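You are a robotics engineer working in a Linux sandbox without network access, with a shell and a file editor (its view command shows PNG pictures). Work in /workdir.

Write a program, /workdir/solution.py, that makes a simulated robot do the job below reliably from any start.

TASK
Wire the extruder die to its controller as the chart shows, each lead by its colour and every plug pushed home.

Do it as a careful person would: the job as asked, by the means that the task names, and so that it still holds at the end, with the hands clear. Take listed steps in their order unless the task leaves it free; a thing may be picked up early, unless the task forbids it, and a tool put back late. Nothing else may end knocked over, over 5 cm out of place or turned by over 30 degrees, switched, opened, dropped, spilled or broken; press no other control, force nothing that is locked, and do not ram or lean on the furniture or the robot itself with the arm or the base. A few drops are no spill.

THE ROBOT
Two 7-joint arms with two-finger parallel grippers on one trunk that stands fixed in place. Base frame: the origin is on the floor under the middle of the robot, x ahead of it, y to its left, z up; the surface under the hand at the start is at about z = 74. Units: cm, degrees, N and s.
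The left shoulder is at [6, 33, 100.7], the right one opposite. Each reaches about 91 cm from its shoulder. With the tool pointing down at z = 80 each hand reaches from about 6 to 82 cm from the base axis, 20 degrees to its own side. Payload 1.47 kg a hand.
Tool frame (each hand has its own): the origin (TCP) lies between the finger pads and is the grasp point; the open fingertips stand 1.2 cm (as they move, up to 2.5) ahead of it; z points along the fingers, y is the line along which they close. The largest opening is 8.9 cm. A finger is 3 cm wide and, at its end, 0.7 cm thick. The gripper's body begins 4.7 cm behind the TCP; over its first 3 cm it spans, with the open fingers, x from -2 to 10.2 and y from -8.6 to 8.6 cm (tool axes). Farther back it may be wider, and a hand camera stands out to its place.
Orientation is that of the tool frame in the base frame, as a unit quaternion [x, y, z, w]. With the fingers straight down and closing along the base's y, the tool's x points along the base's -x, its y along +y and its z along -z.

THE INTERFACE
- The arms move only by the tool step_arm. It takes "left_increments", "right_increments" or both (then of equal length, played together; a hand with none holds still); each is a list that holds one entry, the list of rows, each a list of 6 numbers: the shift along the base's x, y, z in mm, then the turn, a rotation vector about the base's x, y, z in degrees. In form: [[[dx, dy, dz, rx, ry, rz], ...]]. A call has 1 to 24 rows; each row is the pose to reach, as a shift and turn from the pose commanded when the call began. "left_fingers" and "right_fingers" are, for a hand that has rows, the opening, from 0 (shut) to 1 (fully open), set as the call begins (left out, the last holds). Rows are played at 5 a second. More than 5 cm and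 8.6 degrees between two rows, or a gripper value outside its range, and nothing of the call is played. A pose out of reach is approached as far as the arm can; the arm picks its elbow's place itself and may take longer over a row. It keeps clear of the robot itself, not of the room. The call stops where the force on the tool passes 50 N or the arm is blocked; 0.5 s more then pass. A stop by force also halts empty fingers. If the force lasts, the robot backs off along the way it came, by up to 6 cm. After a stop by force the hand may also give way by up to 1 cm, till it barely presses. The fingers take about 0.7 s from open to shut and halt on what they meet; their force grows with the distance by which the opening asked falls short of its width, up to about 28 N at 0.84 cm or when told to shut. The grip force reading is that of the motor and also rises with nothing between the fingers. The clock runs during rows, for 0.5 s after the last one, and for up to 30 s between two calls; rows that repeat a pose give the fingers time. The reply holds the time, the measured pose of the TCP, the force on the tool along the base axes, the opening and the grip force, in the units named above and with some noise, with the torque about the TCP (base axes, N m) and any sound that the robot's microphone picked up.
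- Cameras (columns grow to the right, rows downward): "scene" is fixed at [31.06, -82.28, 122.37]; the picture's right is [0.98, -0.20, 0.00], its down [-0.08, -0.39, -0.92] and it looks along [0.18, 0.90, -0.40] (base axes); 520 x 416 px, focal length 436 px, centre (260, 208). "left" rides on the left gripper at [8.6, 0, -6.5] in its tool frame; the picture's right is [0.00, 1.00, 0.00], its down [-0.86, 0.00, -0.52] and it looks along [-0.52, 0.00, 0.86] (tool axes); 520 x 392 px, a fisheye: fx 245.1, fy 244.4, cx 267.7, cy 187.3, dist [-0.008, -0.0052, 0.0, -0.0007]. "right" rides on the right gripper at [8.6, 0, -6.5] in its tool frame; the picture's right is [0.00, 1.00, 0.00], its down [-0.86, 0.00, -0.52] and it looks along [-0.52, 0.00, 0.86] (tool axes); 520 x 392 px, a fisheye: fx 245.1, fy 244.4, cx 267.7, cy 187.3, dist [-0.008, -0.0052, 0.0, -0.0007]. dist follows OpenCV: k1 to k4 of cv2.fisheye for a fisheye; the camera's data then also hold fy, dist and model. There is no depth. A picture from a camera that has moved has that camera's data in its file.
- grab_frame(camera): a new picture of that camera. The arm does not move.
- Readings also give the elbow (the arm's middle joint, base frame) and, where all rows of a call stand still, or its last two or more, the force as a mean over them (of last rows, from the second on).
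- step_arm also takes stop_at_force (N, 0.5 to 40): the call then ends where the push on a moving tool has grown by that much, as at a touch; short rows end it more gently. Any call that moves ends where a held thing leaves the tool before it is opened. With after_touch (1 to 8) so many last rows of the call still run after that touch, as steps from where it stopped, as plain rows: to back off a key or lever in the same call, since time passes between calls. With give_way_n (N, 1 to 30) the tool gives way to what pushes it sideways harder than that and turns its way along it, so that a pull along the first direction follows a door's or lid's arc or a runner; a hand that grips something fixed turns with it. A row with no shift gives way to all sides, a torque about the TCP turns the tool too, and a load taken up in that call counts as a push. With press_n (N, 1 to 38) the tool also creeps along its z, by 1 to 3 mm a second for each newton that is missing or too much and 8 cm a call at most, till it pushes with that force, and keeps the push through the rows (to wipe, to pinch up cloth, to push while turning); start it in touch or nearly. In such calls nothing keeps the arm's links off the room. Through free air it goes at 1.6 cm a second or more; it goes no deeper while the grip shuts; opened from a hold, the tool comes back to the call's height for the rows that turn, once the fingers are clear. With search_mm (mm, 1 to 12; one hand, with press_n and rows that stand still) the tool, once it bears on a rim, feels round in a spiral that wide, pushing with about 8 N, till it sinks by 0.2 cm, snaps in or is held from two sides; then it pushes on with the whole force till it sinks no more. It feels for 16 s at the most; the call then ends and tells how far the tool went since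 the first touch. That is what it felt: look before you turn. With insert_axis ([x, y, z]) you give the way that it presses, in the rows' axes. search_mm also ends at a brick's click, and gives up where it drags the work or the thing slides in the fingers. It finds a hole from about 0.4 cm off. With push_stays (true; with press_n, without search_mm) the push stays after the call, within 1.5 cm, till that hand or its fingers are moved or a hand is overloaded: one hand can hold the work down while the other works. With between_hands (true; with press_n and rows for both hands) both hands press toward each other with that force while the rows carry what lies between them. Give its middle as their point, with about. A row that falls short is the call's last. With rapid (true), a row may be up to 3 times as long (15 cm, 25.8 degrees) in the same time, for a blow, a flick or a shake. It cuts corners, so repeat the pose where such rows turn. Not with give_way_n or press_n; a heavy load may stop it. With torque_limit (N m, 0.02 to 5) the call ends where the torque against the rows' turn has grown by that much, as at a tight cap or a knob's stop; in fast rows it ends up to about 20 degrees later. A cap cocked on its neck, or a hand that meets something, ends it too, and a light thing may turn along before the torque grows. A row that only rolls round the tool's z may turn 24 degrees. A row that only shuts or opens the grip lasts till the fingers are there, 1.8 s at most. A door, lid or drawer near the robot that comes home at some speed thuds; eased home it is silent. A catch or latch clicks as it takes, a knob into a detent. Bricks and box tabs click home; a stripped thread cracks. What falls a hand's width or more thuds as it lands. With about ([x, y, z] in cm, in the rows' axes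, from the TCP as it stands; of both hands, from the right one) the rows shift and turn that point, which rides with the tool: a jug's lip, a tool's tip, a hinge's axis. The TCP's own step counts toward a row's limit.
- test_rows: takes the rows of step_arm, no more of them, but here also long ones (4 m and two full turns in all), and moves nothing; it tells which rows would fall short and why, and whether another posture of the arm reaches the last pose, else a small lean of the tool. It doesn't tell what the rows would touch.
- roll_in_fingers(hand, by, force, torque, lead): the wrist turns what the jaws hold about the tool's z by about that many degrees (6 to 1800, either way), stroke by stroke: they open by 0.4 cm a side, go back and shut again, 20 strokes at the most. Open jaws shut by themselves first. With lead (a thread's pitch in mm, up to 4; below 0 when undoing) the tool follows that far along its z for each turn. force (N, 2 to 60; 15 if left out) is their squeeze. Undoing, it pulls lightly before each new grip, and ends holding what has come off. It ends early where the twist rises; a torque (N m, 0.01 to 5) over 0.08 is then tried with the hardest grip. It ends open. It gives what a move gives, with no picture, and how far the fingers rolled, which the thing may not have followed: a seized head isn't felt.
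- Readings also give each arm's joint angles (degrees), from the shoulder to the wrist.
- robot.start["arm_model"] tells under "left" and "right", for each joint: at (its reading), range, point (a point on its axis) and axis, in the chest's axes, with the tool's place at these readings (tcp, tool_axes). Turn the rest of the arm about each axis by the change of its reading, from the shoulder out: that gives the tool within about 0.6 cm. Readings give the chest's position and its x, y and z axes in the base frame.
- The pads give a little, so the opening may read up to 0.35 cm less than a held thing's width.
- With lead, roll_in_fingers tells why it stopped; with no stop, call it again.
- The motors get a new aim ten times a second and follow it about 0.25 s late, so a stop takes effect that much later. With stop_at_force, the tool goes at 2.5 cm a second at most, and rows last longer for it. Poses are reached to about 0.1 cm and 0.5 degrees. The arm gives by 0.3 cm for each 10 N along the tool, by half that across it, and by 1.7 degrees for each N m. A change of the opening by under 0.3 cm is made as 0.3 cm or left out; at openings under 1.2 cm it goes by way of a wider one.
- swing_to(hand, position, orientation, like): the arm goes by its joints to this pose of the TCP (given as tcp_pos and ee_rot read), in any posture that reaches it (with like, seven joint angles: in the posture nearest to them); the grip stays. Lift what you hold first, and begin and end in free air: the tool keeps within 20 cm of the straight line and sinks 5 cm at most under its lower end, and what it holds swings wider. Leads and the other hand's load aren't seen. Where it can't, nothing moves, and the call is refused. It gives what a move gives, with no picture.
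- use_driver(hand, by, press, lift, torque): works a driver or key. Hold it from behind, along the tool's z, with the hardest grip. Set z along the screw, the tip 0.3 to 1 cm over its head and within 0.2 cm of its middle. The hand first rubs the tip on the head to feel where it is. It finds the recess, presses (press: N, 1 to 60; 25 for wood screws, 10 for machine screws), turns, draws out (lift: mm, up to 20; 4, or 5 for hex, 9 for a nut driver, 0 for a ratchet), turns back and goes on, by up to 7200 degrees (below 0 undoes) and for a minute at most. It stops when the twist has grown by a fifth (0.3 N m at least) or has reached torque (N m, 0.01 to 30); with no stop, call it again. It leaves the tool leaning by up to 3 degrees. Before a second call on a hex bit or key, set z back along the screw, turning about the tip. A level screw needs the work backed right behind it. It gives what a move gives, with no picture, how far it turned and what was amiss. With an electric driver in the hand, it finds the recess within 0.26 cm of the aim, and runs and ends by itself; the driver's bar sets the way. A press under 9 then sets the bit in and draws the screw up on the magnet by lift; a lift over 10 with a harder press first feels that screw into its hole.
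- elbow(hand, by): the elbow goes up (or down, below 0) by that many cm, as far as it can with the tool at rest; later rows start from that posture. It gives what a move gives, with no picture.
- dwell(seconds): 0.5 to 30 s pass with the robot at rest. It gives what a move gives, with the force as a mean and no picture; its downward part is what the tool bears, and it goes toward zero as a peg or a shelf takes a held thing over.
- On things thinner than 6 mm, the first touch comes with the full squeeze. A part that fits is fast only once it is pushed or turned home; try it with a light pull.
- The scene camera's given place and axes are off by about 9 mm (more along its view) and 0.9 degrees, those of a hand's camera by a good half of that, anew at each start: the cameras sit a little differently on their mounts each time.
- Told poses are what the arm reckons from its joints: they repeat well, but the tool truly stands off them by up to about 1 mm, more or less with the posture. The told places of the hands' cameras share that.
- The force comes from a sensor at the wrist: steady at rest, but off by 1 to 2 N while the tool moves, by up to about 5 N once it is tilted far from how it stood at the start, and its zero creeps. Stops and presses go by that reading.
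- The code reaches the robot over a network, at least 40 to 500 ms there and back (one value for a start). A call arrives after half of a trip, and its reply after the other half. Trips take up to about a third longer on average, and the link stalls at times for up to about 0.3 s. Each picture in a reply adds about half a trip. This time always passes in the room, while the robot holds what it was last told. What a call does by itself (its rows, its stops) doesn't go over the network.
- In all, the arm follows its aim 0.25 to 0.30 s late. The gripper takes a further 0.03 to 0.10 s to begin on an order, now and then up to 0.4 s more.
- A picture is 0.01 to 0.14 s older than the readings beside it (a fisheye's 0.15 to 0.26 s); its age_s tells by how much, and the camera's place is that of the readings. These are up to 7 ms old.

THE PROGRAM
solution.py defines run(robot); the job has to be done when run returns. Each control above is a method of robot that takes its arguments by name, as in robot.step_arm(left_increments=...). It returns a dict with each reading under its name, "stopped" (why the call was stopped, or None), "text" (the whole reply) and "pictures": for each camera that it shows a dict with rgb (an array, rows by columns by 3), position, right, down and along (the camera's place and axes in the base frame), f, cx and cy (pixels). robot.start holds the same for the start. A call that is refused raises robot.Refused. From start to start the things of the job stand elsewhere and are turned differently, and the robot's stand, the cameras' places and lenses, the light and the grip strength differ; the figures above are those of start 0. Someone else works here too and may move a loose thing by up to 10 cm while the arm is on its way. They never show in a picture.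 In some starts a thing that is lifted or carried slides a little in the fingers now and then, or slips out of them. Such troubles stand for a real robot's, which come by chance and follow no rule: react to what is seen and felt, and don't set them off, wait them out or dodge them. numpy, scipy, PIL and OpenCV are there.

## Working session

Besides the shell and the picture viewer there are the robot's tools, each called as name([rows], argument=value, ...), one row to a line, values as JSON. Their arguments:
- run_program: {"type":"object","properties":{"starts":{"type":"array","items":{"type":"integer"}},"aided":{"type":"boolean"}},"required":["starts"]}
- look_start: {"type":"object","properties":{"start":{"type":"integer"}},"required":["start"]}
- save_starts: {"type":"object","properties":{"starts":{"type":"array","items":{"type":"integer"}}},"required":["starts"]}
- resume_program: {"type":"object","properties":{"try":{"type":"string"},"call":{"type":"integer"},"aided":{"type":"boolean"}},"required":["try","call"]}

Start 0 reads:
clock: 0.0
left_tcp_pos: [35.35, 16.9, 111.0]
left_ee_rot: [0.0, 1.0, 0.001, 0.0]
left_contact_force: [0.0, 0.0, 0.0]
left_moment: [0.0, 0.0, 0.0]
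left_finger_gap: 8.88
left_finger_force: 0.0
left_joint angles: [69.1, -32.1, -28.3, 118.6, -14.6, 90.4, -135.5]
left_elbow: [4.2, 44.79, 128.0]
right_tcp_pos: [42.42, -18.48, 106.94]
right_ee_rot: [0.001, 1.0, 0.0, -0.001]
right_contact_force: [0.0, 0.0, 0.0]
right_moment: [0.0, 0.0, 0.0]
right_finger_gap: 8.88
right_finger_force: 0.0
right_joint angles: [72.8, -23.9, -41.4, 116.8, -15.6, 82.0, -143.7]
right_elbow: [6.9, -41.89, 129.09]
chest position: [-0.01, -0.01, 100.7]
chest axes: [[1.0, 0.0, 0.0], [0.0, 1.0, 0.0], [0.0, 0.0, 1.0]]
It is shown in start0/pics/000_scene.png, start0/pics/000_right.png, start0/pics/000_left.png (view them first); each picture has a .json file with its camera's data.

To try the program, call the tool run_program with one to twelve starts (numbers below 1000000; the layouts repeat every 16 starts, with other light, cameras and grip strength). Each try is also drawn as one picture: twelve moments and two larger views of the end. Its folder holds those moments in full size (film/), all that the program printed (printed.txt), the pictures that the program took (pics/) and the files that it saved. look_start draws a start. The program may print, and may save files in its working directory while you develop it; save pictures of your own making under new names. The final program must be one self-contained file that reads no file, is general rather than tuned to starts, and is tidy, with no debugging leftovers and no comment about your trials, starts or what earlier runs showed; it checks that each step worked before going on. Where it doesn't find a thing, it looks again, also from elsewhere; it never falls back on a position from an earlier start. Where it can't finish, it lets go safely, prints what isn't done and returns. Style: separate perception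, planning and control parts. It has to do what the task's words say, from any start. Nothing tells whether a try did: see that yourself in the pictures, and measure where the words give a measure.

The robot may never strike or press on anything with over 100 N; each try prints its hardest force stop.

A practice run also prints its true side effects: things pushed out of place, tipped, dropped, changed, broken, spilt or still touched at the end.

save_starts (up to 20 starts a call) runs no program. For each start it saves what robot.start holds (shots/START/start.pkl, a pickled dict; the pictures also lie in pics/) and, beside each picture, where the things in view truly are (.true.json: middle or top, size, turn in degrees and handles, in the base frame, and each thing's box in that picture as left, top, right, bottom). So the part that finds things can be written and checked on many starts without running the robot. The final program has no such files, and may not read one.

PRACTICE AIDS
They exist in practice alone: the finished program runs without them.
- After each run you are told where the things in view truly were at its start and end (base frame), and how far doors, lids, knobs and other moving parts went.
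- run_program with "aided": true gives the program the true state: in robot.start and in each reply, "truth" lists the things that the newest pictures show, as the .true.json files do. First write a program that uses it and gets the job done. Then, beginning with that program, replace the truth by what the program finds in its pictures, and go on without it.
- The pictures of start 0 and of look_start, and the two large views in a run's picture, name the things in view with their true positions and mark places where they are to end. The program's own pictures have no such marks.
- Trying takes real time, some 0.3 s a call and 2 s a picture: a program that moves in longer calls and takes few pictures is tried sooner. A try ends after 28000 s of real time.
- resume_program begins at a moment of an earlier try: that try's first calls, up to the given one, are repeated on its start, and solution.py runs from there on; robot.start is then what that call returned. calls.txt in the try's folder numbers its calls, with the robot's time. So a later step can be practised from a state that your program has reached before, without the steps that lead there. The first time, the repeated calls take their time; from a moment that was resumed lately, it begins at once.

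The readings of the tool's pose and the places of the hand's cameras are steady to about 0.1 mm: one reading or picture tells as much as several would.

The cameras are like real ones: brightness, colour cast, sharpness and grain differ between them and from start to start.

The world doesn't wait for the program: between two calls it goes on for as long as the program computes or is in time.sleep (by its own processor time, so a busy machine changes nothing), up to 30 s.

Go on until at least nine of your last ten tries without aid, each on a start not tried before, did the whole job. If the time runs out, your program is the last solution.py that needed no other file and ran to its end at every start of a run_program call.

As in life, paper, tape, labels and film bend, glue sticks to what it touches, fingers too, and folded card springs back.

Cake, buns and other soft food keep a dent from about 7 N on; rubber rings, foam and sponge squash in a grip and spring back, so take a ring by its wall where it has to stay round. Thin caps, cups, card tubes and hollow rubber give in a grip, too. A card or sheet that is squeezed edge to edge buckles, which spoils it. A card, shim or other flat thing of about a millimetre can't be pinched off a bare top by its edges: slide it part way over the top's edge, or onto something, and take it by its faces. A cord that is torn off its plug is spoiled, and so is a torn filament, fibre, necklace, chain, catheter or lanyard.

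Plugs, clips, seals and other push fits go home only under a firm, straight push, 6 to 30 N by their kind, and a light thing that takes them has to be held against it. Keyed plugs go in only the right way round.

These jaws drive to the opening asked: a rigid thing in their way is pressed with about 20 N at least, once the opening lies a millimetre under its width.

```bash
cd /workdir; ls -laR . | head -50; cat start0/pics/*.json; nproc; free -g; python3 -c "import cv2, scipy, numpy; print(cv2.__version__, scipy.__version__, numpy.__version__)"; pip list 2>/dev/null
```

```text
.:
total 16
drwxr-xr-x  4 agent agent 4096 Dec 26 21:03 .
drwxr-xr-x 22 root  root  4096 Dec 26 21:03 ..
drwxr-xr-x  2 agent agent 4096 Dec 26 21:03 pics
drwxr-xr-x  3 agent agent 4096 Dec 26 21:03 start0

./pics:
total 8
drwxr-xr-x 2 agent agent 4096 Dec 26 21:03 .
drwxr-xr-x 4 agent agent 4096 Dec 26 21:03 ..

./start0:
total 12
drwxr-xr-x 3 agent agent 4096 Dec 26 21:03 .
drwxr-xr-x 4 agent agent 4096 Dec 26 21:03 ..
drwxr-xr-x 2 agent agent 4096 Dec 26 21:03 pics

./start0/pics:
total 908
drwxr-xr-x 2 agent agent   4096 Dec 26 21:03 .
drwxr-xr-x 3 agent agent   4096 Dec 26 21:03 ..
-rw-r--r-- 1 agent agent    266 Jan  1  1970 000_left.json
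-rw-r--r-- 1 agent agent 274324 Jan  1  1970 000_left.png
-rw-r--r-- 1 agent agent    265 Jan  1  1970 000_right.json
-rw-r--r-- 1 agent agent 321834 Jan  1  1970 000_right.png
-rw-r--r-- 1 agent agent    194 Jan  1  1970 000_scene.json
-rw-r--r-- 1 agent agent 308186 Jan  1  1970 000_scene.png
{"position": [26.72, 16.91, 117.36], "right": [-0.0003, 1.0, 0.0015], "down": [0.856, -0.0005, 0.5171], "along": [0.5171, 0.0014, -0.856], "f": 245.1, "cx": 267.7, "cy": 187.3, "fy": 244.4, "dist": [-0.008, -0.0052, 0.0, -0.0007], "model": "fisheye", "age_s": 0.166}{"position": [33.79, -18.45, 113.47], "right": [0.001, 1.0, 0.0008], "down": [0.857, -0.0012, 0.5154], "along": [0.5154, 0.0002, -0.857], "f": 245.1, "cx": 267.7, "cy": 187.3, "fy": 244.4, "dist": [-0.008, -0.0052, 0.0, -0.0007], "model": "fisheye", "age_s": 0.236}{"position": [31.06, -82.28, 122.37], "right": [0.9804, -0.1971, 0.0], "down": [-0.078, -0.388, -0.9183], "along": [0.181, 0.9003, -0.3958], "f": 436.2, "cx": 260.0, "cy": 208.0, "age_s": 0.069}2
               total        used        free      shared  buff/cache   available
Mem:               3           0           3           0           0           3
Swap:              0           0           0
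4.12.0 1.16.1 2.3.5
```

View /workdir/start0/pics/000_scene.png

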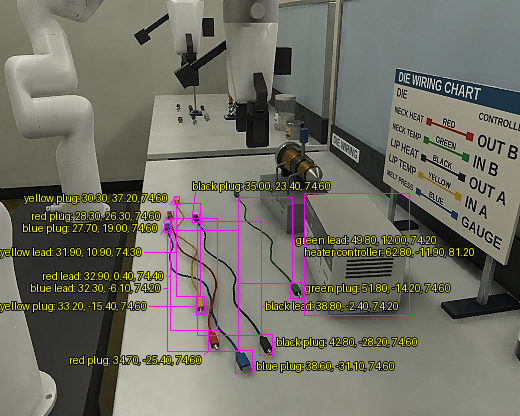

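View /workdir/start0/pics/000_right.png

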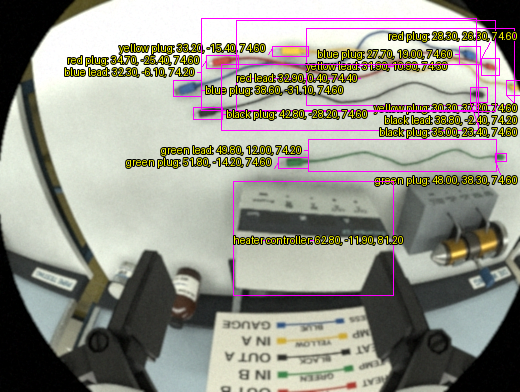

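View /workdir/start0/pics/000_left.png

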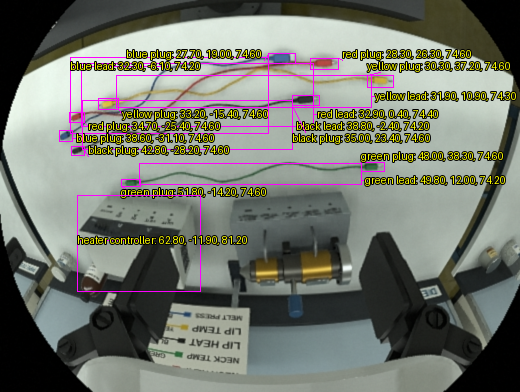

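save_starts(starts=[0,1,2,3,4,5,6,7,8,9,10,11,12,13,14,15])

```text
shots/0: start.pkl, pics/000_scene.true.json, pics/000_right.true.json, pics/000_left.true.json
shots/1: start.pkl, pics/000_scene.true.json, pics/000_right.true.json, pics/000_left.true.json
shots/2: start.pkl, pics/000_scene.true.json, pics/000_right.true.json, pics/000_left.true.json
shots/3: start.pkl, pics/000_scene.true.json, pics/000_right.true.json, pics/000_left.true.json
shots/4: start.pkl, pics/000_scene.true.json, pics/000_right.true.json, pics/000_left.true.json
shots/5: start.pkl, pics/000_scene.true.json, pics/000_right.true.json, pics/000_left.true.json
shots/6: start.pkl, pics/000_scene.true.json, pics/000_right.true.json, pics/000_left.true.json
shots/7: start.pkl, pics/000_scene.true.json, pics/000_right.true.json, pics/000_left.true.json
shots/8: start.pkl, pics/000_scene.true.json, pics/000_right.true.json, pics/000_left.true.json
shots/9: start.pkl, pics/000_scene.true.json, pics/000_right.true.json, pics/000_left.true.json
shots/10: start.pkl, pics/000_scene.true.json, pics/000_right.true.json, pics/000_left.true.json
shots/11: start.pkl, pics/000_scene.true.json, pics/000_right.true.json, pics/000_left.true.json
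shots/12: start.pkl, pics/000_scene.true.json, pics/000_right.true.json, pics/000_left.true.json
shots/13: start.pkl, pics/000_scene.true.json, pics/000_right.true.json, pics/000_left.true.json
shots/14: start.pkl, pics/000_scene.true.json, pics/000_right.true.json, pics/000_left.true.json
shots/15: start.pkl, pics/000_scene.true.json, pics/000_right.true.json, pics/000_left.true.json
```

```bash
cd /workdir; ls shots/0/pics; cat shots/0/pics/000_scene.true.json; echo; python3 -c "
import pickle
d=pickle.load(open('shots/0/start.pkl','rb'))
for k,v in d.items():
    if k=='pictures':
        for c,p in v.items(): print(c,{a:(b if a!='rgb' else b.shape) for a,b in p.items()})
    else: print(k,':',v)
"
python3 -c "
import cv2,numpy as np
for cam in ['scene','left','right']:
  for g in range(2):
    ims=[cv2.imread(f'shots/{i}/pics/000_{cam}.png') for i in range(g*8,g*8+8)]
    ims.append(np.zeros_like(ims[0]))
    cv2.imwrite(f'pics/m_{cam}{g}.png',np.vstack([np.hstack(ims[r*3:r*3+3]) for r in range(3)]))
"
```

```text
000_left.json
000_left.png
000_left.true.json
000_right.json
000_right.png
000_right.true.json
000_scene.json
000_scene.png
000_scene.true.json
{"time_s": 0.0, "things": [{"name": "yellow lead", "centre": [31.9, 10.9, 74.3], "corners": [[33.2, -13.0, 74.6], [30.4, 34.8, 74.6], [30.4, 34.8, 74.6], [33.2, -13.0, 74.6]], "top_z": 74.6, "box": [176, 203, 200, 296]}, {"name": "yellow plug", "centre": [30.3, 37.2, 74.6], "size": [1.3, 1.2, 5.2], "yaw": 3.0, "tilt": 90, "foot_top_z": [74.0, 75.2], "box": [174, 196, 179, 204]}, {"name": "yellow plug", "centre": [33.2, -15.4, 74.6], "size": [1.3, 1.2, 5.2], "yaw": -179.0, "tilt": 90, "foot_top_z": [74.0, 75.2], "box": [196, 296, 204, 314]}, {"name": "red lead", "centre": [32.9, 0.4, 74.4], "corners": [[34.5, -23.3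, 74.6], [28.5, 24.1, 74.6], [28.5, 24.1, 74.6], [34.5, -23.3, 74.6]], "top_z": 74.6, "box": [170, 218, 217, 330]}, {"name": "red plug", "centre": [28.3, 26.3, 74.6], "size": [1.3, 1.2, 4.8], "yaw": 7.0, "tilt": 90, "foot_top_z": [74.0, 75.2], "box": [167, 211, 173, 219]}, {"name": "red plug", "centre": [34.7, -25.4, 74.6], "size": [1.3, 1.2, 4.8], "yaw": -173.0, "tilt": 90, "foot_top_z": [74.0, 75.2], "box": [208, 330, 219, 351]}, {"name": "blue lead", "centre": [32.3, -6.1, 74.2], "corners": [[38.2, -29.0, 74.6], [27.9, 16.9, 74.6], [27.9, 16.9, 74.6], [38.2, -29.0, 74.6]], "top_z": 74.6, "box": [167, 230, 238, 351]}, {"name": "blue plug", "centre": [27.7, 19.0, 74.6], "size": [1.6, 1.2, 4.7], "yaw": 4.0, "tilt": 90, "foot_top_z": [74.0, 75.2], "box": [164, 223, 171, 232]}, {"name": "blue plug", "centre": [38.6, -31.1, 74.6], "size": [1.6, 1.2, 4.7], "yaw": -168.0, "tilt": 90, "foot_top_z": [74.0, 75.2], "box": [235, 350, 252, 373]}, {"name": "green lead", "centre": [49.8, 12.0, 74.2], "corners": [[51.6, -11.8, 74.6], [48.2, 35.9, 74.6], [48.2, 35.9, 74.6], [51.6, -11.8, 74.6]], "top_z": 74.6, "box": [238, 197, 292, 283]}, {"name": "green plug", "centre": [48.0, 38.3, 74.6], "size": [1.3, 1.2, 5.2], "yaw": 4.0, "tilt": 90, "foot_top_z": [74.0, 75.2]}, {"name": "green plug", "centre": [51.8, -14.2, 74.6], "size": [1.3, 1.2, 5.2], "yaw": -176.0, "tilt": 90, "foot_top_z": [74.0, 75.2], "box": [290, 282, 301, 298]}, {"name": "black lead", "centre": [38.8, -2.4, 74.2], "corners": [[42.5, -26.0, 74.6], [35.3, 21.2, 74.6], [35.3, 21.2, 74.6], [42.5, -26.0, 74.6]], "top_z": 74.6, "box": [197, 221, 261, 335]}, {"name": "black plug", "centre": [35.0, 23.4, 74.6], "size": [1.3, 1.2, 4.8], "yaw": 9.0, "tilt": 90, "foot_top_z": [74.0, 75.2], "box": [192, 214, 199, 222]}, {"name": "black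 plug", "centre": [42.8, -28.2, 74.6], "size": [1.3, 1.2, 4.8], "yaw": -171.0, "tilt": 90, "foot_top_z": [74.0, 75.2], "box": [259, 334, 272, 355]}, {"name": "heater controller", "centre": [62.8, -11.9, 81.2], "size": [23.0, 13.0, 14.4], "yaw": -96.0, "tilt": 0, "foot_top_z": [74.0, 88.4], "box": [304, 193, 409, 315]}]}
stopped : None
text : clock: 0.0
left_tcp_pos: [35.35, 16.9, 111.0]
left_ee_rot: [0.0, 1.0, 0.001, 0.0]
left_contact_force: [0.0, 0.0, 0.0]
left_moment: [0.0, 0.0, 0.0]
left_finger_gap: 8.88
left_finger_force: 0.0
left_joint angles: [69.1, -32.1, -28.3, 118.6, -14.6, 90.4, -135.5]
left_elbow: [4.2, 44.79, 128.0]
right_tcp_pos: [42.42, -18.48, 106.94]
right_ee_rot: [0.001, 1.0, 0.0, -0.001]
right_contact_force: [0.0, 0.0, 0.0]
right_moment: [0.0, 0.0, 0.0]
right_finger_gap: 8.88
right_finger_force: 0.0
right_joint angles: [72.8, -23.9, -41.4, 116.8, -15.6, 82.0, -143.7]
right_elbow: [6.9, -41.89, 129.09]
chest position: [-0.01, -0.01, 100.7]
chest axes: [[1.0, 0.0, 0.0], [0.0, 1.0, 0.0], [0.0, 0.0, 1.0]]
clock : 0.0
left_tcp_pos : [35.35, 16.9, 111.0]
left_ee_rot : [0.0, 1.0, 0.001, 0.0]
left_contact_force : [0.0, 0.0, 0.0]
left_moment : [0.0, 0.0, 0.0]
left_finger_gap : 8.88
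left_finger_force : 0.0
left_joint angles : [69.1, -32.1, -28.3, 118.6, -14.6, 90.4, -135.5]
left_elbow : [4.2, 44.79, 128.0]
right_tcp_pos : [42.42, -18.48, 106.94]
right_ee_rot : [0.001, 1.0, 0.0, -0.001]
right_contact_force : [0.0, 0.0, 0.0]
right_moment : [0.0, 0.0, 0.0]
right_finger_gap : 8.88
right_finger_force : 0.0
right_joint angles : [72.8, -23.9, -41.4, 116.8, -15.6, 82.0, -143.7]
right_elbow : [6.9, -41.89, 129.09]
chest position : [-0.01, -0.01, 100.7]
chest axes : [[1.0, 0.0, 0.0], [0.0, 1.0, 0.0], [0.0, 0.0, 1.0]]
scene {'position': array([ 31.06, -82.28, 122.37]), 'right': array([ 0.9804, -0.1971,  0.    ]), 'down': array([-0.078 , -0.388 , -0.9183]), 'along': array([ 0.181 ,  0.9003, -0.3958]), 'f': 436.2, 'cx': 260.0, 'cy': 208.0, 'age_s': 0.069, 'rgb': (416, 520, 3)}
right {'position': array([ 33.79, -18.45, 113.47]), 'right': array([1.e-03, 1.e+00, 8.e-04]), 'down': array([ 0.857 , -0.0012,  0.5154]), 'along': array([ 5.154e-01,  2.000e-04, -8.570e-01]), 'f': 245.1, 'cx': 267.7, 'cy': 187.3, 'fy': 244.4, 'dist': array([-0.008 , -0.0052,  0.    , -0.0007]), 'model': 'fisheye', 'age_s': 0.236, 'rgb': (392, 520, 3)}
left {'position': array([ 26.72,  16.91, 117.36]), 'right': array([-3.0e-04,  1.0e+00,  1.5e-03]), 'down': array([ 8.560e-01, -5.000e-04,  5.171e-01]), 'along': array([ 0.5171,  0.0014, -0.856 ]), 'f': 245.1, 'cx': 267.7, 'cy': 187.3, 'fy': 244.4, 'dist': array([-0.008 , -0.0052,  0.    , -0.0007]), 'model': 'fisheye', 'age_s': 0.166, 'rgb': (392, 520, 3)}
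arm_model : {'left': {'at': [69.07, -32.14, -28.27, 118.6, -14.63, 90.37, -135.51], 'range': [[-175.0, 175.0], [-116.0, 118.0], [-175.0, 175.0], [-3.0, 181.0], [-175.0, 175.0], [-95.0, 178.0], [-175.0, 175.0]], 'point': [[6.0, 33.0, 0.0], [6.0, 33.0, 0.0], [0.43, 47.56, 24.81], [4.15, 44.79, 27.27], [29.92, 22.21, 34.97], [29.92, 22.21, 34.97], [35.34, 16.89, 25.27]], 'axis': [[0.0, 0.0, -1.0], [0.934, 0.3573, 0.0], [0.19, -0.4968, -0.8468], [0.6793, 0.6893, -0.252], [-0.7133, 0.7008, -0.0059], [0.7008, 0.7133, 0.0007], [-0.0001, -0.0009, 1.0]], 'slides': [False, False, False, False, False, False, False], 'tcp': [35.35, 16.9, 10.29], 'tool_axes': [[-1.0, 0.0002, -0.0001], [0.0002, 1.0, 0.0009], [0.0001, 0.0009, -1.0]]}, 'right': {'at': [72.78, -23.88, -41.41, 116.81, -15.62, 81.95, -143.75], 'range': [[-175.0, 175.0], [-116.0, 118.0], [-175.0, 175.0], [-3.0, 181.0], [-175.0, 175.0], [-95.0, 178.0], [-175.0, 175.0]], 'point': [[6.0, -33.0, 0.0], [6.0, -33.0, 0.0], [2.49, -44.33, 26.79], [6.87, -41.92, 28.39], [36.33, -22.97, 30.93], [36.33, -22.97, 30.93], [42.45, -18.49, 21.22]], 'axis': [[0.0, 0.0, 1.0], [-0.9552, 0.296, 0.0], [-0.1198, -0.3867, 0.9144], [-0.5374, 0.7997, 0.2678], [0.7991, 0.5843, -0.1415], [-0.5901, 0.8073, 0.0013], [-0.002, 0.0002, -1.0]], 'slides': [False, False, False, False, False, False, False], 'tcp': [42.42, -18.49, 6.24], 'tool_axes': [[-1.0, 0.0016, 0.002], [0.0016, 1.0, 0.0002], [-0.002, 0.0002, -1.0]]}}
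```

View /workdir/pics/m_scene0.png

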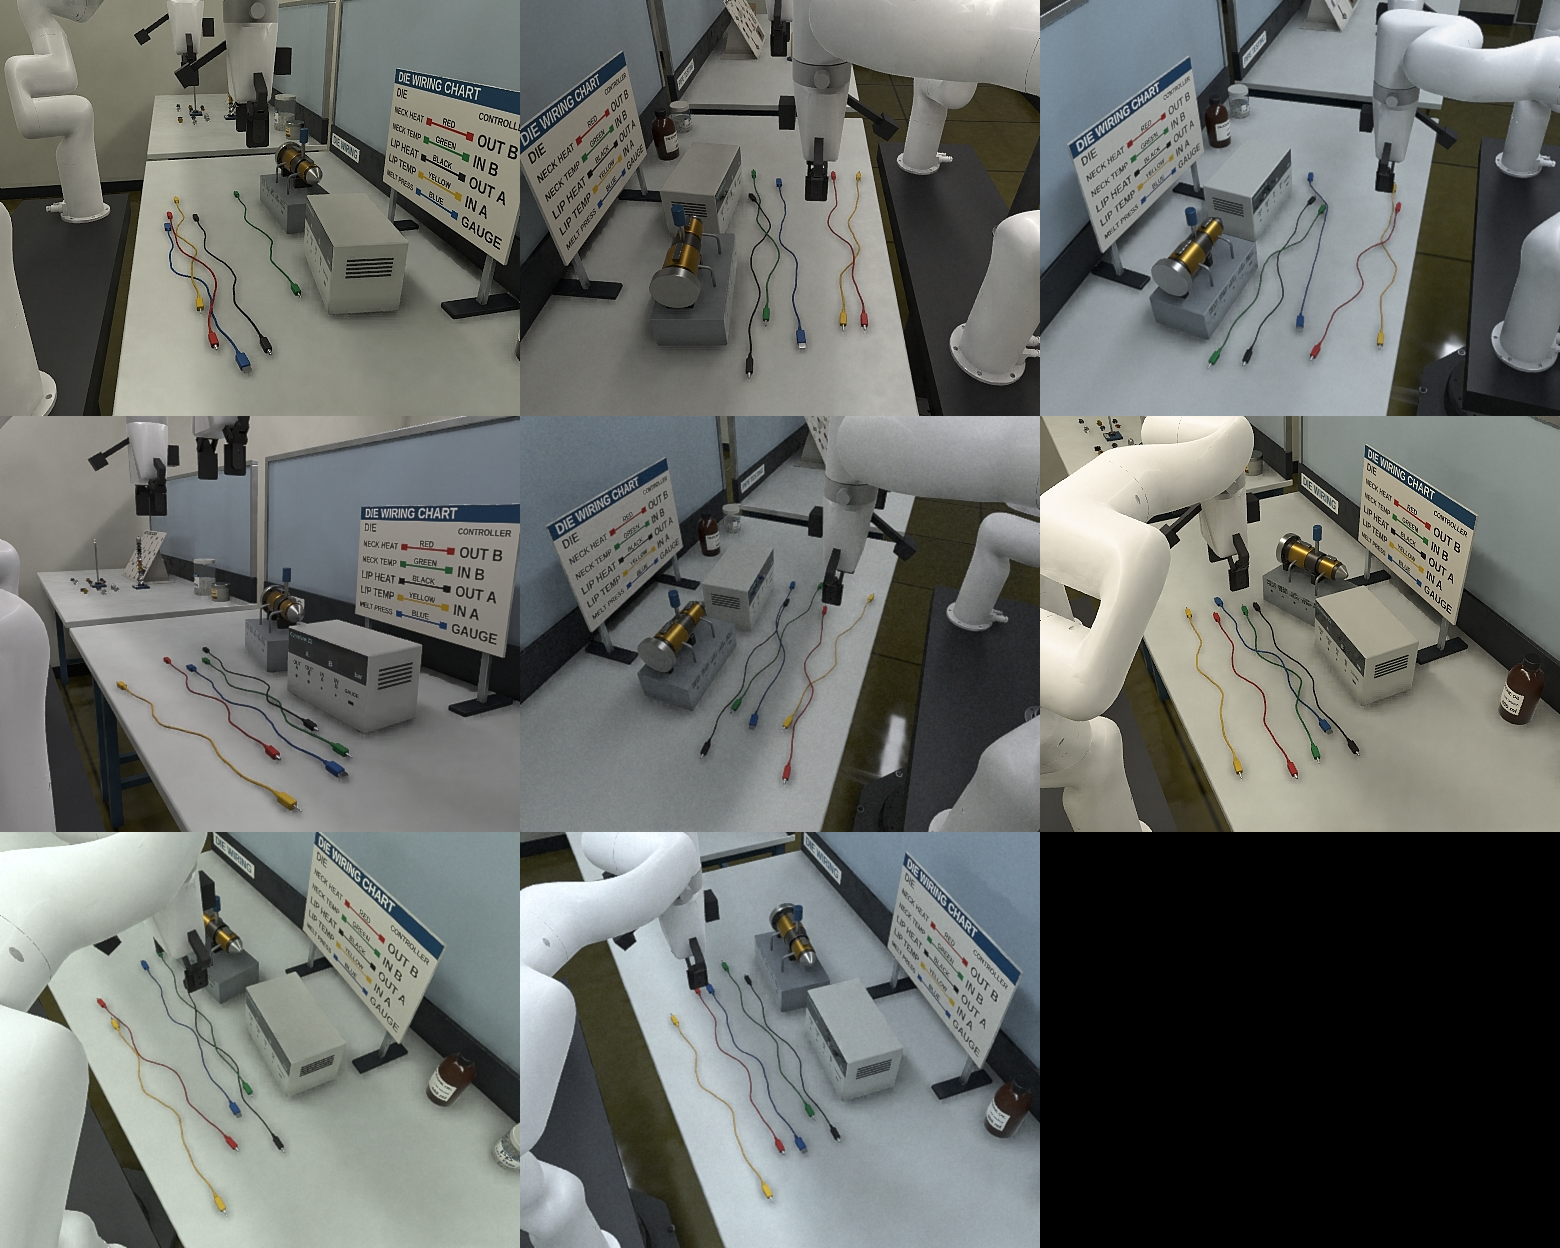

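View /workdir/pics/m_scene1.png

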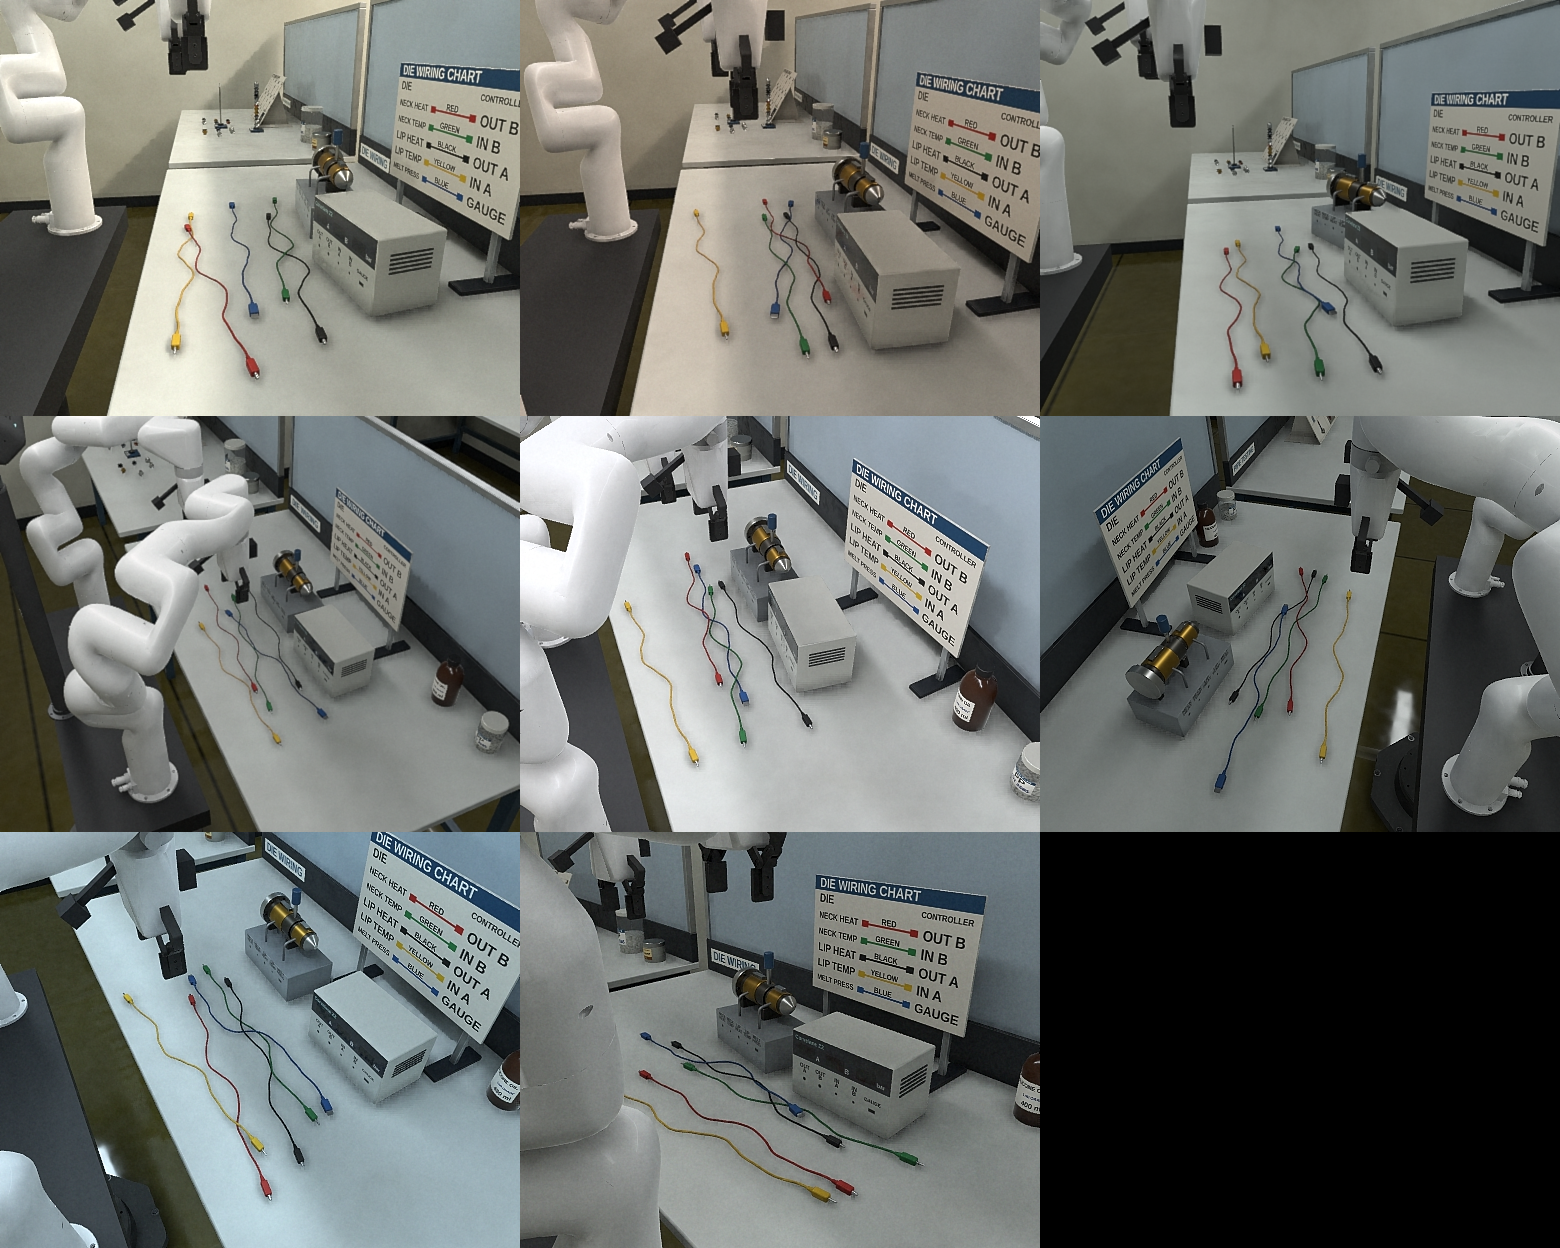

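```bash
cd /workdir; python3 -c "
import json,pickle
for i in range(16):
    T={}
    for c in ['scene','left','right']:
        for t in json.load(open(f'shots/{i}/pics/000_{c}.true.json'))['things']:
            T[(t['name'],tuple(t['centre']))]=t
    d=pickle.load(open(f'shots/{i}/start.pkl','rb'))
    print('---',i,d['left_tcp_pos'],d['right_tcp_pos'],d['chest position'],d['arm_model']['left']['point'][0], d['left_ee_rot'], d['right_ee_rot'])
    print('  ',' | '.join(f\"{t['name'].replace(' plug','')} {t['centre']} {t.get('yaw')}\" for k,t in sorted(T.items()) if 'lead' not in t['name']))
print({t['name']:t.get('size') for t in T.values()})
"

```

```text
--- 0 [35.35, 16.9, 111.0] [42.42, -18.48, 106.94] [-0.01, -0.01, 100.7] [6.0, 33.0, 0.0] [0.0, 1.0, 0.001, 0.0] [0.001, 1.0, 0.0, -0.001]
   black [35.0, 23.4, 74.6] 9.0 | black [42.8, -28.2, 74.6] -171.0 | blue [27.7, 19.0, 74.6] 4.0 | blue [38.6, -31.1, 74.6] -168.0 | green [48.0, 38.3, 74.6] 4.0 | green [51.8, -14.2, 74.6] -176.0 | heater controller [62.8, -11.9, 81.2] -96.0 | red [28.3, 26.3, 74.6] 7.0 | red [34.7, -25.4, 74.6] -173.0 | yellow [30.3, 37.2, 74.6] 3.0 | yellow [33.2, -15.4, 74.6] -179.0
--- 1 [38.01, 26.36, 107.02] [45.8, -6.87, 116.86] [0.01, -0.02, 100.71] [6.0, 33.0, 0.0] [0.001, 1.0, -0.001, 0.0] [-0.001, 1.0, 0.0, -0.001]
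   black [48.4, 38.7, 74.6] 5.0 | black [54.2, -11.8, 74.6] -148.0 | blue [39.5, 32.2, 74.6] 9.0 | blue [47.5, -19.3, 74.6] -171.0 | extruder die [60.3, 23.8, 85.7] -86.0 | green [46.5, 27.6, 74.6] 3.0 | green [55.3, -23.7, 74.6] -171.0 | red [27.4, 27.4, 74.6] -1.0 | red [31.9, -24.1, 74.6] -178.0 | yellow [24.6, -24.4, 74.6] 172.0 | yellow [31.4, 27.7, 74.6] -4.0
--- 2 [36.29, 28.67, 108.89] [39.14, -1.82, 115.85] [-0.0, -0.03, 100.71] [6.0, 33.0, 0.0] [0.0, 1.0, -0.001, 0.0] [0.001, 1.0, 0.0, 0.0]
   black [58.5, 49.8, 74.6] -1.0 | black [58.9, -1.9, 74.6] 165.0 | blue [50.7, 38.7, 74.6] 12.0 | blue [61.9, -12.1, 74.6] -169.0 | green [55.3, 0.8, 74.6] 171.0 | green [64.7, 52.1, 74.6] -8.0 | red [36.3, -4.7, 74.6] 179.0 | red [45.8, 45.3, 74.6] -10.0 | yellow [33.7, 39.2, 74.6] 5.0 | yellow [38.6, -13.0, 74.6] -177.0
--- 3 [34.75, 17.8, 111.18] [38.5, -7.22, 116.85] [0.02, -0.0, 100.69] [6.0, 33.0, 0.0] [0.003, 1.0, 0.001, -0.001] [0.0, 1.0, 0.0, 0.0]
   black [53.1, -11.6, 74.6] -178.0 | black [54.2, 39.3, 74.6] -2.0 | blue [45.5, 27.0, 74.6] 3.0 | blue [48.1, -25.1, 74.6] -177.0 | green [50.7, 30.8, 74.6] 1.0 | green [52.3, -21.2, 74.6] -177.0 | heater controller [65.1, -6.7, 81.2] -87.0 | red [42.2, 35.4, 74.6] 0.0 | red [42.4, -16.8, 74.6] -180.0 | yellow [28.2, 23.1, 74.6] 11.0 | yellow [37.9, -28.6, 74.6] -169.0
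--- 4 [36.7, 13.67, 109.47] [35.36, -16.77, 112.8] [-0.0, -0.0, 100.7] [6.0, 33.0, 0.0] [0.0, 1.0, 0.0, 0.0] [0.0, 1.0, -0.001, 0.0]
   black [56.7, 32.3, 74.6] 6.0 | black [57.9, -19.9, 74.6] -179.0 | blue [50.2, 22.4, 74.6] 10.0 | blue [59.1, -28.9, 74.6] -170.0 | extruder die [70.5, 13.6, 85.7] -90.0 | green [50.6, -32.2, 74.6] 174.0 | green [55.6, 20.2, 74.6] -5.0 | red [39.2, 31.3, 74.6] 8.0 | red [46.1, -20.4, 74.6] -173.0 | yellow [34.4, -31.4, 74.6] 171.0 | yellow [43.0, 20.5, 74.6] -8.0
--- 5 [35.76, 15.97, 111.76] [35.65, -16.18, 112.87] [0.0, -0.01, 100.69] [6.0, 33.0, 0.0] [0.0, 1.0, 0.0, 0.0] [0.0, 1.0, 0.0, 0.001]
   black [53.1, -31.8, 74.6] 178.0 | black [54.8, 20.3, 74.6] -2.0 | blue [46.6, 26.9, 74.6] 2.0 | blue [50.8, -24.3, 74.6] -178.0 | green [45.7, -29.8, 74.6] 168.0 | green [51.5, 20.6, 74.6] -9.0 | heater controller [67.2, -11.8, 81.2] -92.0 | red [39.9, -31.2, 74.6] 176.0 | red [43.8, 20.8, 74.6] -4.0 | yellow [30.7, -26.2, 74.6] 172.0 | yellow [37.8, 26.0, 74.6] -8.0
--- 6 [41.38, 20.77, 109.39] [37.38, -11.86, 116.24] [-0.01, 0.0, 100.7] [6.0, 33.0, 0.0] [0.0, 1.0, 0.0, 0.0] [0.001, 1.0, 0.0, 0.0]
   black [45.7, -28.5, 74.6] 177.0 | black [51.2, 22.6, 74.6] -15.0 | blue [42.3, -16.7, 74.6] 177.0 | blue [45.0, 35.3, 74.6] -3.0 | extruder die [60.8, 23.3, 85.7] -85.0 | green [47.4, -14.3, 74.6] 177.0 | green [50.7, 38.3, 74.6] -5.0 | red [29.6, 28.4, 74.6] 9.0 | red [37.5, -23.1, 74.6] -171.0 | yellow [29.2, -32.6, 74.6] 179.0 | yellow [29.7, 20.0, 74.6] -1.0
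--- 7 [41.13, 21.14, 107.89] [37.83, -10.27, 117.01] [0.01, 0.02, 100.7] [6.0, 33.0, 0.0] [-0.002, 1.0, -0.002, -0.001] [0.002, 1.0, 0.0, 0.0]
   black [60.0, -26.9, 74.6] 179.0 | black [60.8, 25.3, 74.6] -1.0 | blue [50.3, 25.9, 74.6] 2.0 | blue [52.1, -26.1, 74.6] -178.0 | extruder die [71.5, 21.4, 85.7] -95.0 | green [57.0, 33.0, 74.6] 1.0 | green [57.5, -19.6, 74.6] -179.0 | red [47.0, 27.3, 74.6] 1.0 | red [47.9, -24.9, 74.6] -179.0 | yellow [38.4, 19.0, 74.6] 3.0 | yellow [41.5, -33.5, 74.6] -177.0
--- 8 [34.27, 18.91, 112.2] [37.82, -10.14, 114.34] [-0.01, -0.0, 100.7] [6.0, 33.0, 0.0] [0.0, 1.0, 0.0, 0.0] [0.002, 1.0, -0.001, -0.001]
   black [54.4, 31.5, 74.6] -9.0 | black [54.8, -18.9, 74.6] -180.0 | blue [45.4, -10.9, 74.6] 180.0 | blue [45.6, 41.2, 74.6] 0.0 | green [51.6, -7.2, 74.6] 175.0 | green [58.1, 43.9, 74.6] -8.0 | red [33.8, 26.5, 74.6] 11.0 | red [43.6, -24.7, 74.6] -169.0 | yellow [32.9, -17.9, 74.6] 178.0 | yellow [34.5, 34.7, 74.6] -2.0
--- 9 [35.11, 17.39, 114.36] [37.5, -11.33, 111.66] [0.0, -0.02, 100.72] [6.0, 33.0, 0.0] [0.0, 1.0, 0.001, 0.0] [0.0, 1.0, 0.0, 0.0]
   black [50.3, -17.5, 74.6] 179.0 | black [51.4, 34.3, 74.8] 7.0 | blue [42.3, -7.5, 74.6] 167.0 | blue [54.2, 43.2, 74.6] -13.0 | green [45.3, 34.6, 74.6] 0.0 | green [45.6, -18.0, 74.6] -180.0 | heater controller [62.3, -8.7, 81.2] -90.0 | red [46.8, 45.9, 74.6] 1.0 | red [52.5, -4.9, 74.6] 177.0 | yellow [27.0, 40.6, 74.6] 7.0 | yellow [33.1, -11.6, 74.6] -173.0
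--- 10 [31.57, 23.17, 116.08] [38.37, -7.89, 108.52] [0.0, -0.0, 100.68] [6.0, 33.0, 0.0] [0.0, 1.0, 0.0, 0.0] [0.0, 1.0, 0.0, 0.0]
   black [62.8, -20.7, 74.6] 176.0 | black [66.6, 31.3, 74.6] -4.0 | blue [61.2, -2.7, 74.6] -169.0 | blue [61.2, 48.9, 74.6] -4.0 | green [54.8, -20.1, 74.6] 171.0 | green [62.7, 29.9, 74.6] -21.0 | red [43.5, -19.7, 74.6] 178.0 | red [45.4, 32.4, 74.6] -2.0 | yellow [48.1, -14.3, 74.6] 179.0 | yellow [48.7, 38.3, 74.6] -1.0
--- 11 [35.96, 15.44, 114.15] [36.34, -14.77, 112.07] [0.01, 0.01, 100.71] [6.0, 33.0, 0.0] [0.0, 1.0, -0.001, -0.001] [0.001, 1.0, -0.001, 0.0]
   black [53.5, -18.3, 74.6] 174.0 | black [58.7, 33.6, 74.6] -6.0 | blue [47.0, 21.0, 74.7] 9.0 | blue [54.5, -30.6, 74.6] -172.0 | green [42.2, -22.8, 74.6] 170.0 | green [51.6, 28.9, 74.6] -10.0 | heater controller [65.6, -15.1, 81.2] -88.0 | red [41.3, -14.3, 74.6] 176.0 | red [44.9, 37.8, 74.6] -4.0 | yellow [36.5, 18.5, 74.6] 3.0 | yellow [39.5, -34.0, 74.6] -177.0
--- 12 [36.93, 27.92, 109.26] [39.21, -0.88, 116.02] [0.02, 0.01, 100.69] [6.0, 33.0, 0.0] [0.0, 1.0, 0.0, 0.0] [0.001, 1.0, 0.0, 0.0]
   black [50.6, 35.1, 74.6] 2.0 | black [52.1, -17.0, 74.6] -178.0 | blue [42.2, -6.0, 74.6] 175.0 | blue [46.5, 45.1, 74.6] -4.0 | extruder die [60.8, 28.0, 85.7] -92.0 | green [38.3, -16.2, 74.6] 168.0 | green [47.1, 34.2, 74.6] -12.0 | red [38.8, 1.3, 74.6] 175.0 | red [45.7, 52.3, 74.6] -9.0 | yellow [25.2, 35.5, 74.6] 3.0 | yellow [27.8, -17.0, 74.6] -177.0
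--- 13 [34.4, 18.66, 116.01] [38.11, -9.23, 110.73] [0.01, -0.01, 100.69] [6.0, 33.0, 0.0] [0.0, 1.0, 0.0, 0.0] [0.001, 1.0, 0.0, 0.002]
   black [53.6, -25.2, 74.6] -180.0 | black [60.4, 26.0, 74.6] -7.0 | blue [55.2, 46.1, 74.6] 3.0 | blue [57.5, -5.9, 75.0] -175.0 | green [49.7, -23.7, 74.6] 178.0 | green [53.3, 28.7, 74.6] -3.0 | red [46.7, 25.2, 74.6] 13.0 | red [57.9, -25.3, 74.6] -158.0 | yellow [36.7, 34.6, 74.6] 5.0 | yellow [40.9, -17.9, 74.6] -175.0
--- 14 [36.84, 13.12, 115.42] [35.38, -16.75, 114.2] [-0.0, 0.02, 100.71] [6.0, 33.0, 0.0] [0.0, 1.0, -0.001, 0.0] [0.0, 1.0, 0.0, 0.0]
   black [49.1, -35.2, 74.6] 169.0 | black [59.4, 15.6, 74.6] -4.0 | blue [51.5, 20.8, 74.6] -5.0 | blue [60.0, -28.4, 74.6] 168.0 | green [56.2, -28.9, 74.6] -177.0 | green [56.7, 23.4, 74.6] -1.0 | red [40.7, -37.7, 74.6] 171.0 | red [48.5, 13.9, 74.6] -9.0 | yellow [34.6, 22.1, 74.6] 10.0 | yellow [43.5, -29.7, 74.6] -170.0
--- 15 [34.84, 17.85, 110.66] [37.0, -12.79, 117.15] [-0.02, -0.0, 100.71] [6.0, 33.0, 0.0] [0.0, 1.0, 0.0, 0.0] [0.0, 1.0, 0.0, 0.0]
   black [50.1, -20.0, 74.6] -176.0 | black [50.2, 31.4, 74.6] 3.0 | blue [47.1, 40.8, 74.6] 0.0 | blue [51.8, -8.7, 74.7] 170.0 | extruder die [64.9, 16.5, 85.7] -99.0 | green [46.3, 20.0, 74.6] 9.0 | green [55.8, -31.5, 74.6] -170.0 | red [37.3, 22.8, 74.6] 6.0 | red [42.8, -29.0, 74.6] -174.0 | yellow [29.1, 23.7, 74.6] 11.0 | yellow [39.1, -27.9, 74.6] -169.0
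{'yellow lead': None, 'yellow plug': [1.3, 1.2, 5.2], 'red lead': None, 'red plug': [1.3, 1.2, 4.8], 'blue lead': None, 'blue plug': [1.6, 1.2, 4.7], 'green lead': None, 'green plug': [1.3, 1.2, 5.2], 'black lead': None, 'black plug': [1.3, 1.2, 4.8], 'extruder die': [23.0, 13.0, 23.5]}
```

View /workdir/pics/m_left0.png

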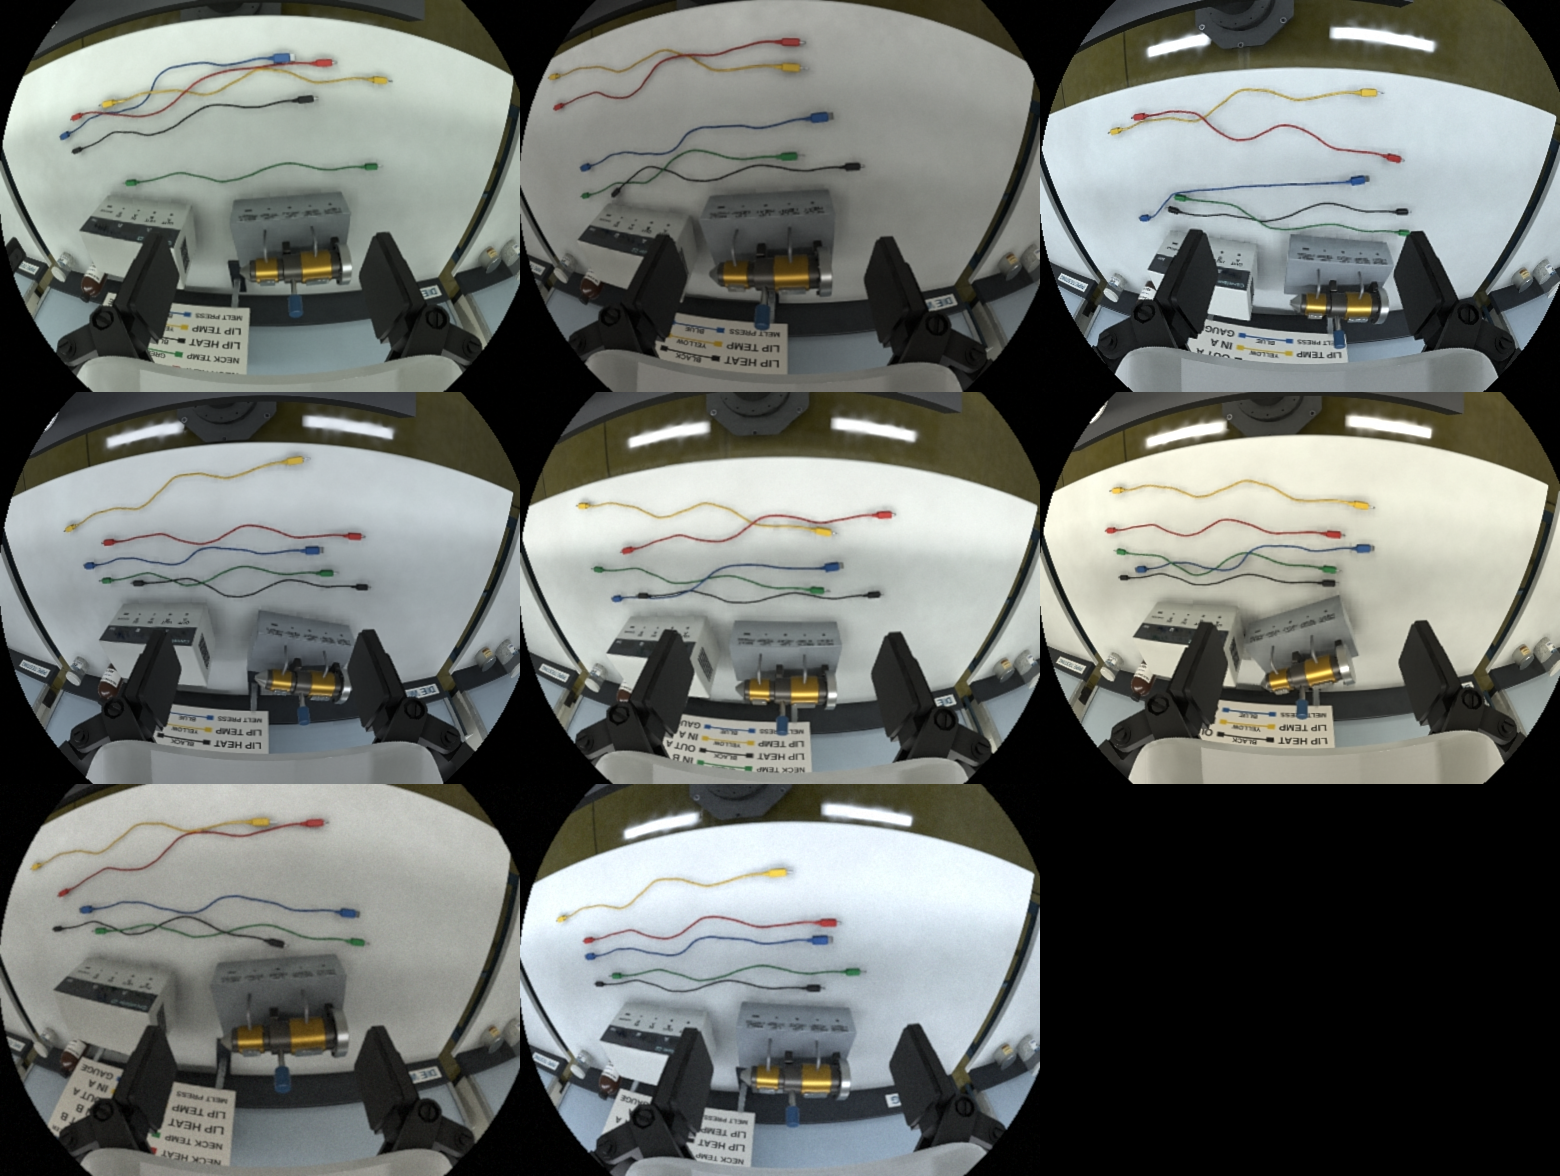

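```bash
cd /workdir; mkdir -p dev; cat > dev/base.py <<'EOF'
import numpy as np, cv2, time, pickle
from scipy.spatial.transform import Rotation as Rot

def tool_R(yaw, tilt):
    """tool pointing down, -x_tool along heading yaw; tilt>0 leans fingertips ahead"""
    R0 = np.array([[-1.,0,0],[0,1,0],[0,0,-1]])
    return Rot.from_euler('z', yaw, degrees=True).as_matrix() @ Rot.from_euler('y', -tilt, degrees=True).as_matrix() @ R0

class Rig:
    def __init__(s, robot):
        s.r = robot; s.last = robot.start; s.n=0
    def pose(s, h):
        return np.array(s.last[h+'_tcp_pos'],float), Rot.from_quat(s.last[h+'_ee_rot']).as_matrix()
    def rows(s, h, p, R, step=4.0, turn=8.0, n=None):
        p0,R0 = s.pose(h)
        d = np.array(p,float)-p0; w = Rot.from_matrix(R@R0.T).as_rotvec(degrees=True)
        if n is None: n = max(1,int(np.ceil(max(np.linalg.norm(d)/step, np.linalg.norm(w)/turn))))
        return [list(map(float,np.r_[d*10*k/n, w*k/n])) for k in range(1,n+1)]
    def move(s, h, p, R, fingers=None, step=4.0, **kw):
        rows = s.rows(h,p,R,step)
        if len(rows)>23:
            a={h+'_increments':[rows[:20]]}
            if fingers is not None: a[h+'_fingers']=fingers
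            s.last=s.r.step_arm(**a)
            return s.move(h,p,R,fingers,step,**kw)
        a={h+'_increments':[rows+[rows[-1]]]}
        if fingers is not None: a[h+'_fingers']=fingers
        t=time.time()
        s.last=s.r.step_arm(**a,**kw)
        q,Q=s.pose(h)
        print('move',h,np.round(p,2),'->',q,'rot err %.2f'%np.degrees(Rot.from_matrix(R@Q.T).magnitude()),'F',s.last[h+'_contact_force'],'gap',s.last[h+'_finger_gap'],s.last['stopped'],list(s.last.get('pictures',{})),'t',s.last['clock'],'real %.1f'%(time.time()-t))
        return s.last
    def grab(s,c,name=None):
        t=time.time()
        r=s.r.grab_frame(camera=c)
        p=r['pictures'][c]
        print('grab',c,name,'real %.1f'%(time.time()-t))
        if name: pickle.dump((p,{k:v for k,v in s.last.items() if k!='pictures'}),open(name+'.pkl','wb')); cv2.imwrite(name+'.png',p['rgb'][...,::-1])
        return p
EOF
cat > dev/e1.py <<'EOF'
def run(robot):
    import os
    print(os.getcwd(), os.listdir('.'))
    g=Rig(robot)
    print(robot.start.get('truth'))
    g.move('right',[46,-10.5,88],tool_R(-6,20)); print(g.last['text']); g.grab('right','c1')
    g.move('right',[50,-10.5,83],tool_R(-6,30)); g.grab('right','c2')
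    g.move('right',[52,-16,81],tool_R(-6,25)); g.grab('right','c3')
    g.move('left',[46,22,88],tool_R(0,20)); g.grab('left','d1')
    g.move('left',[50,22,83],tool_R(0,30)); g.grab('left','d2')
    g.move('left',[52,16,81],tool_R(0,25)); g.grab('left','d3')
    g.grab('scene','s1')
    g.move('right',[45,-20,92],tool_R(0,0))
    g.move('right',[38.6,-31.1,80],tool_R(-78,0)); g.grab('right','p1')
    g.move('right',[42.8,-28.2,78],tool_R(-81,20)); g.grab('right','p2')
    g.move('right',[38.6,-31.1,82],tool_R(-78,0))
    g.move('right',[38.6,-31.1,78],tool_R(12,0)); g.grab('right','p3')
    g.move('left',[45,20,92],tool_R(0,0))
    g.move('left',[27.7,19,80],tool_R(94,0)); g.grab('left','p4')
    g.move('left',[30.3,37.2,78],tool_R(93,20)); g.grab('left','p5')
    g.grab('scene','s2')
EOF
cat dev/base.py dev/e1.py > solution.py
```

```text
(no output)
```

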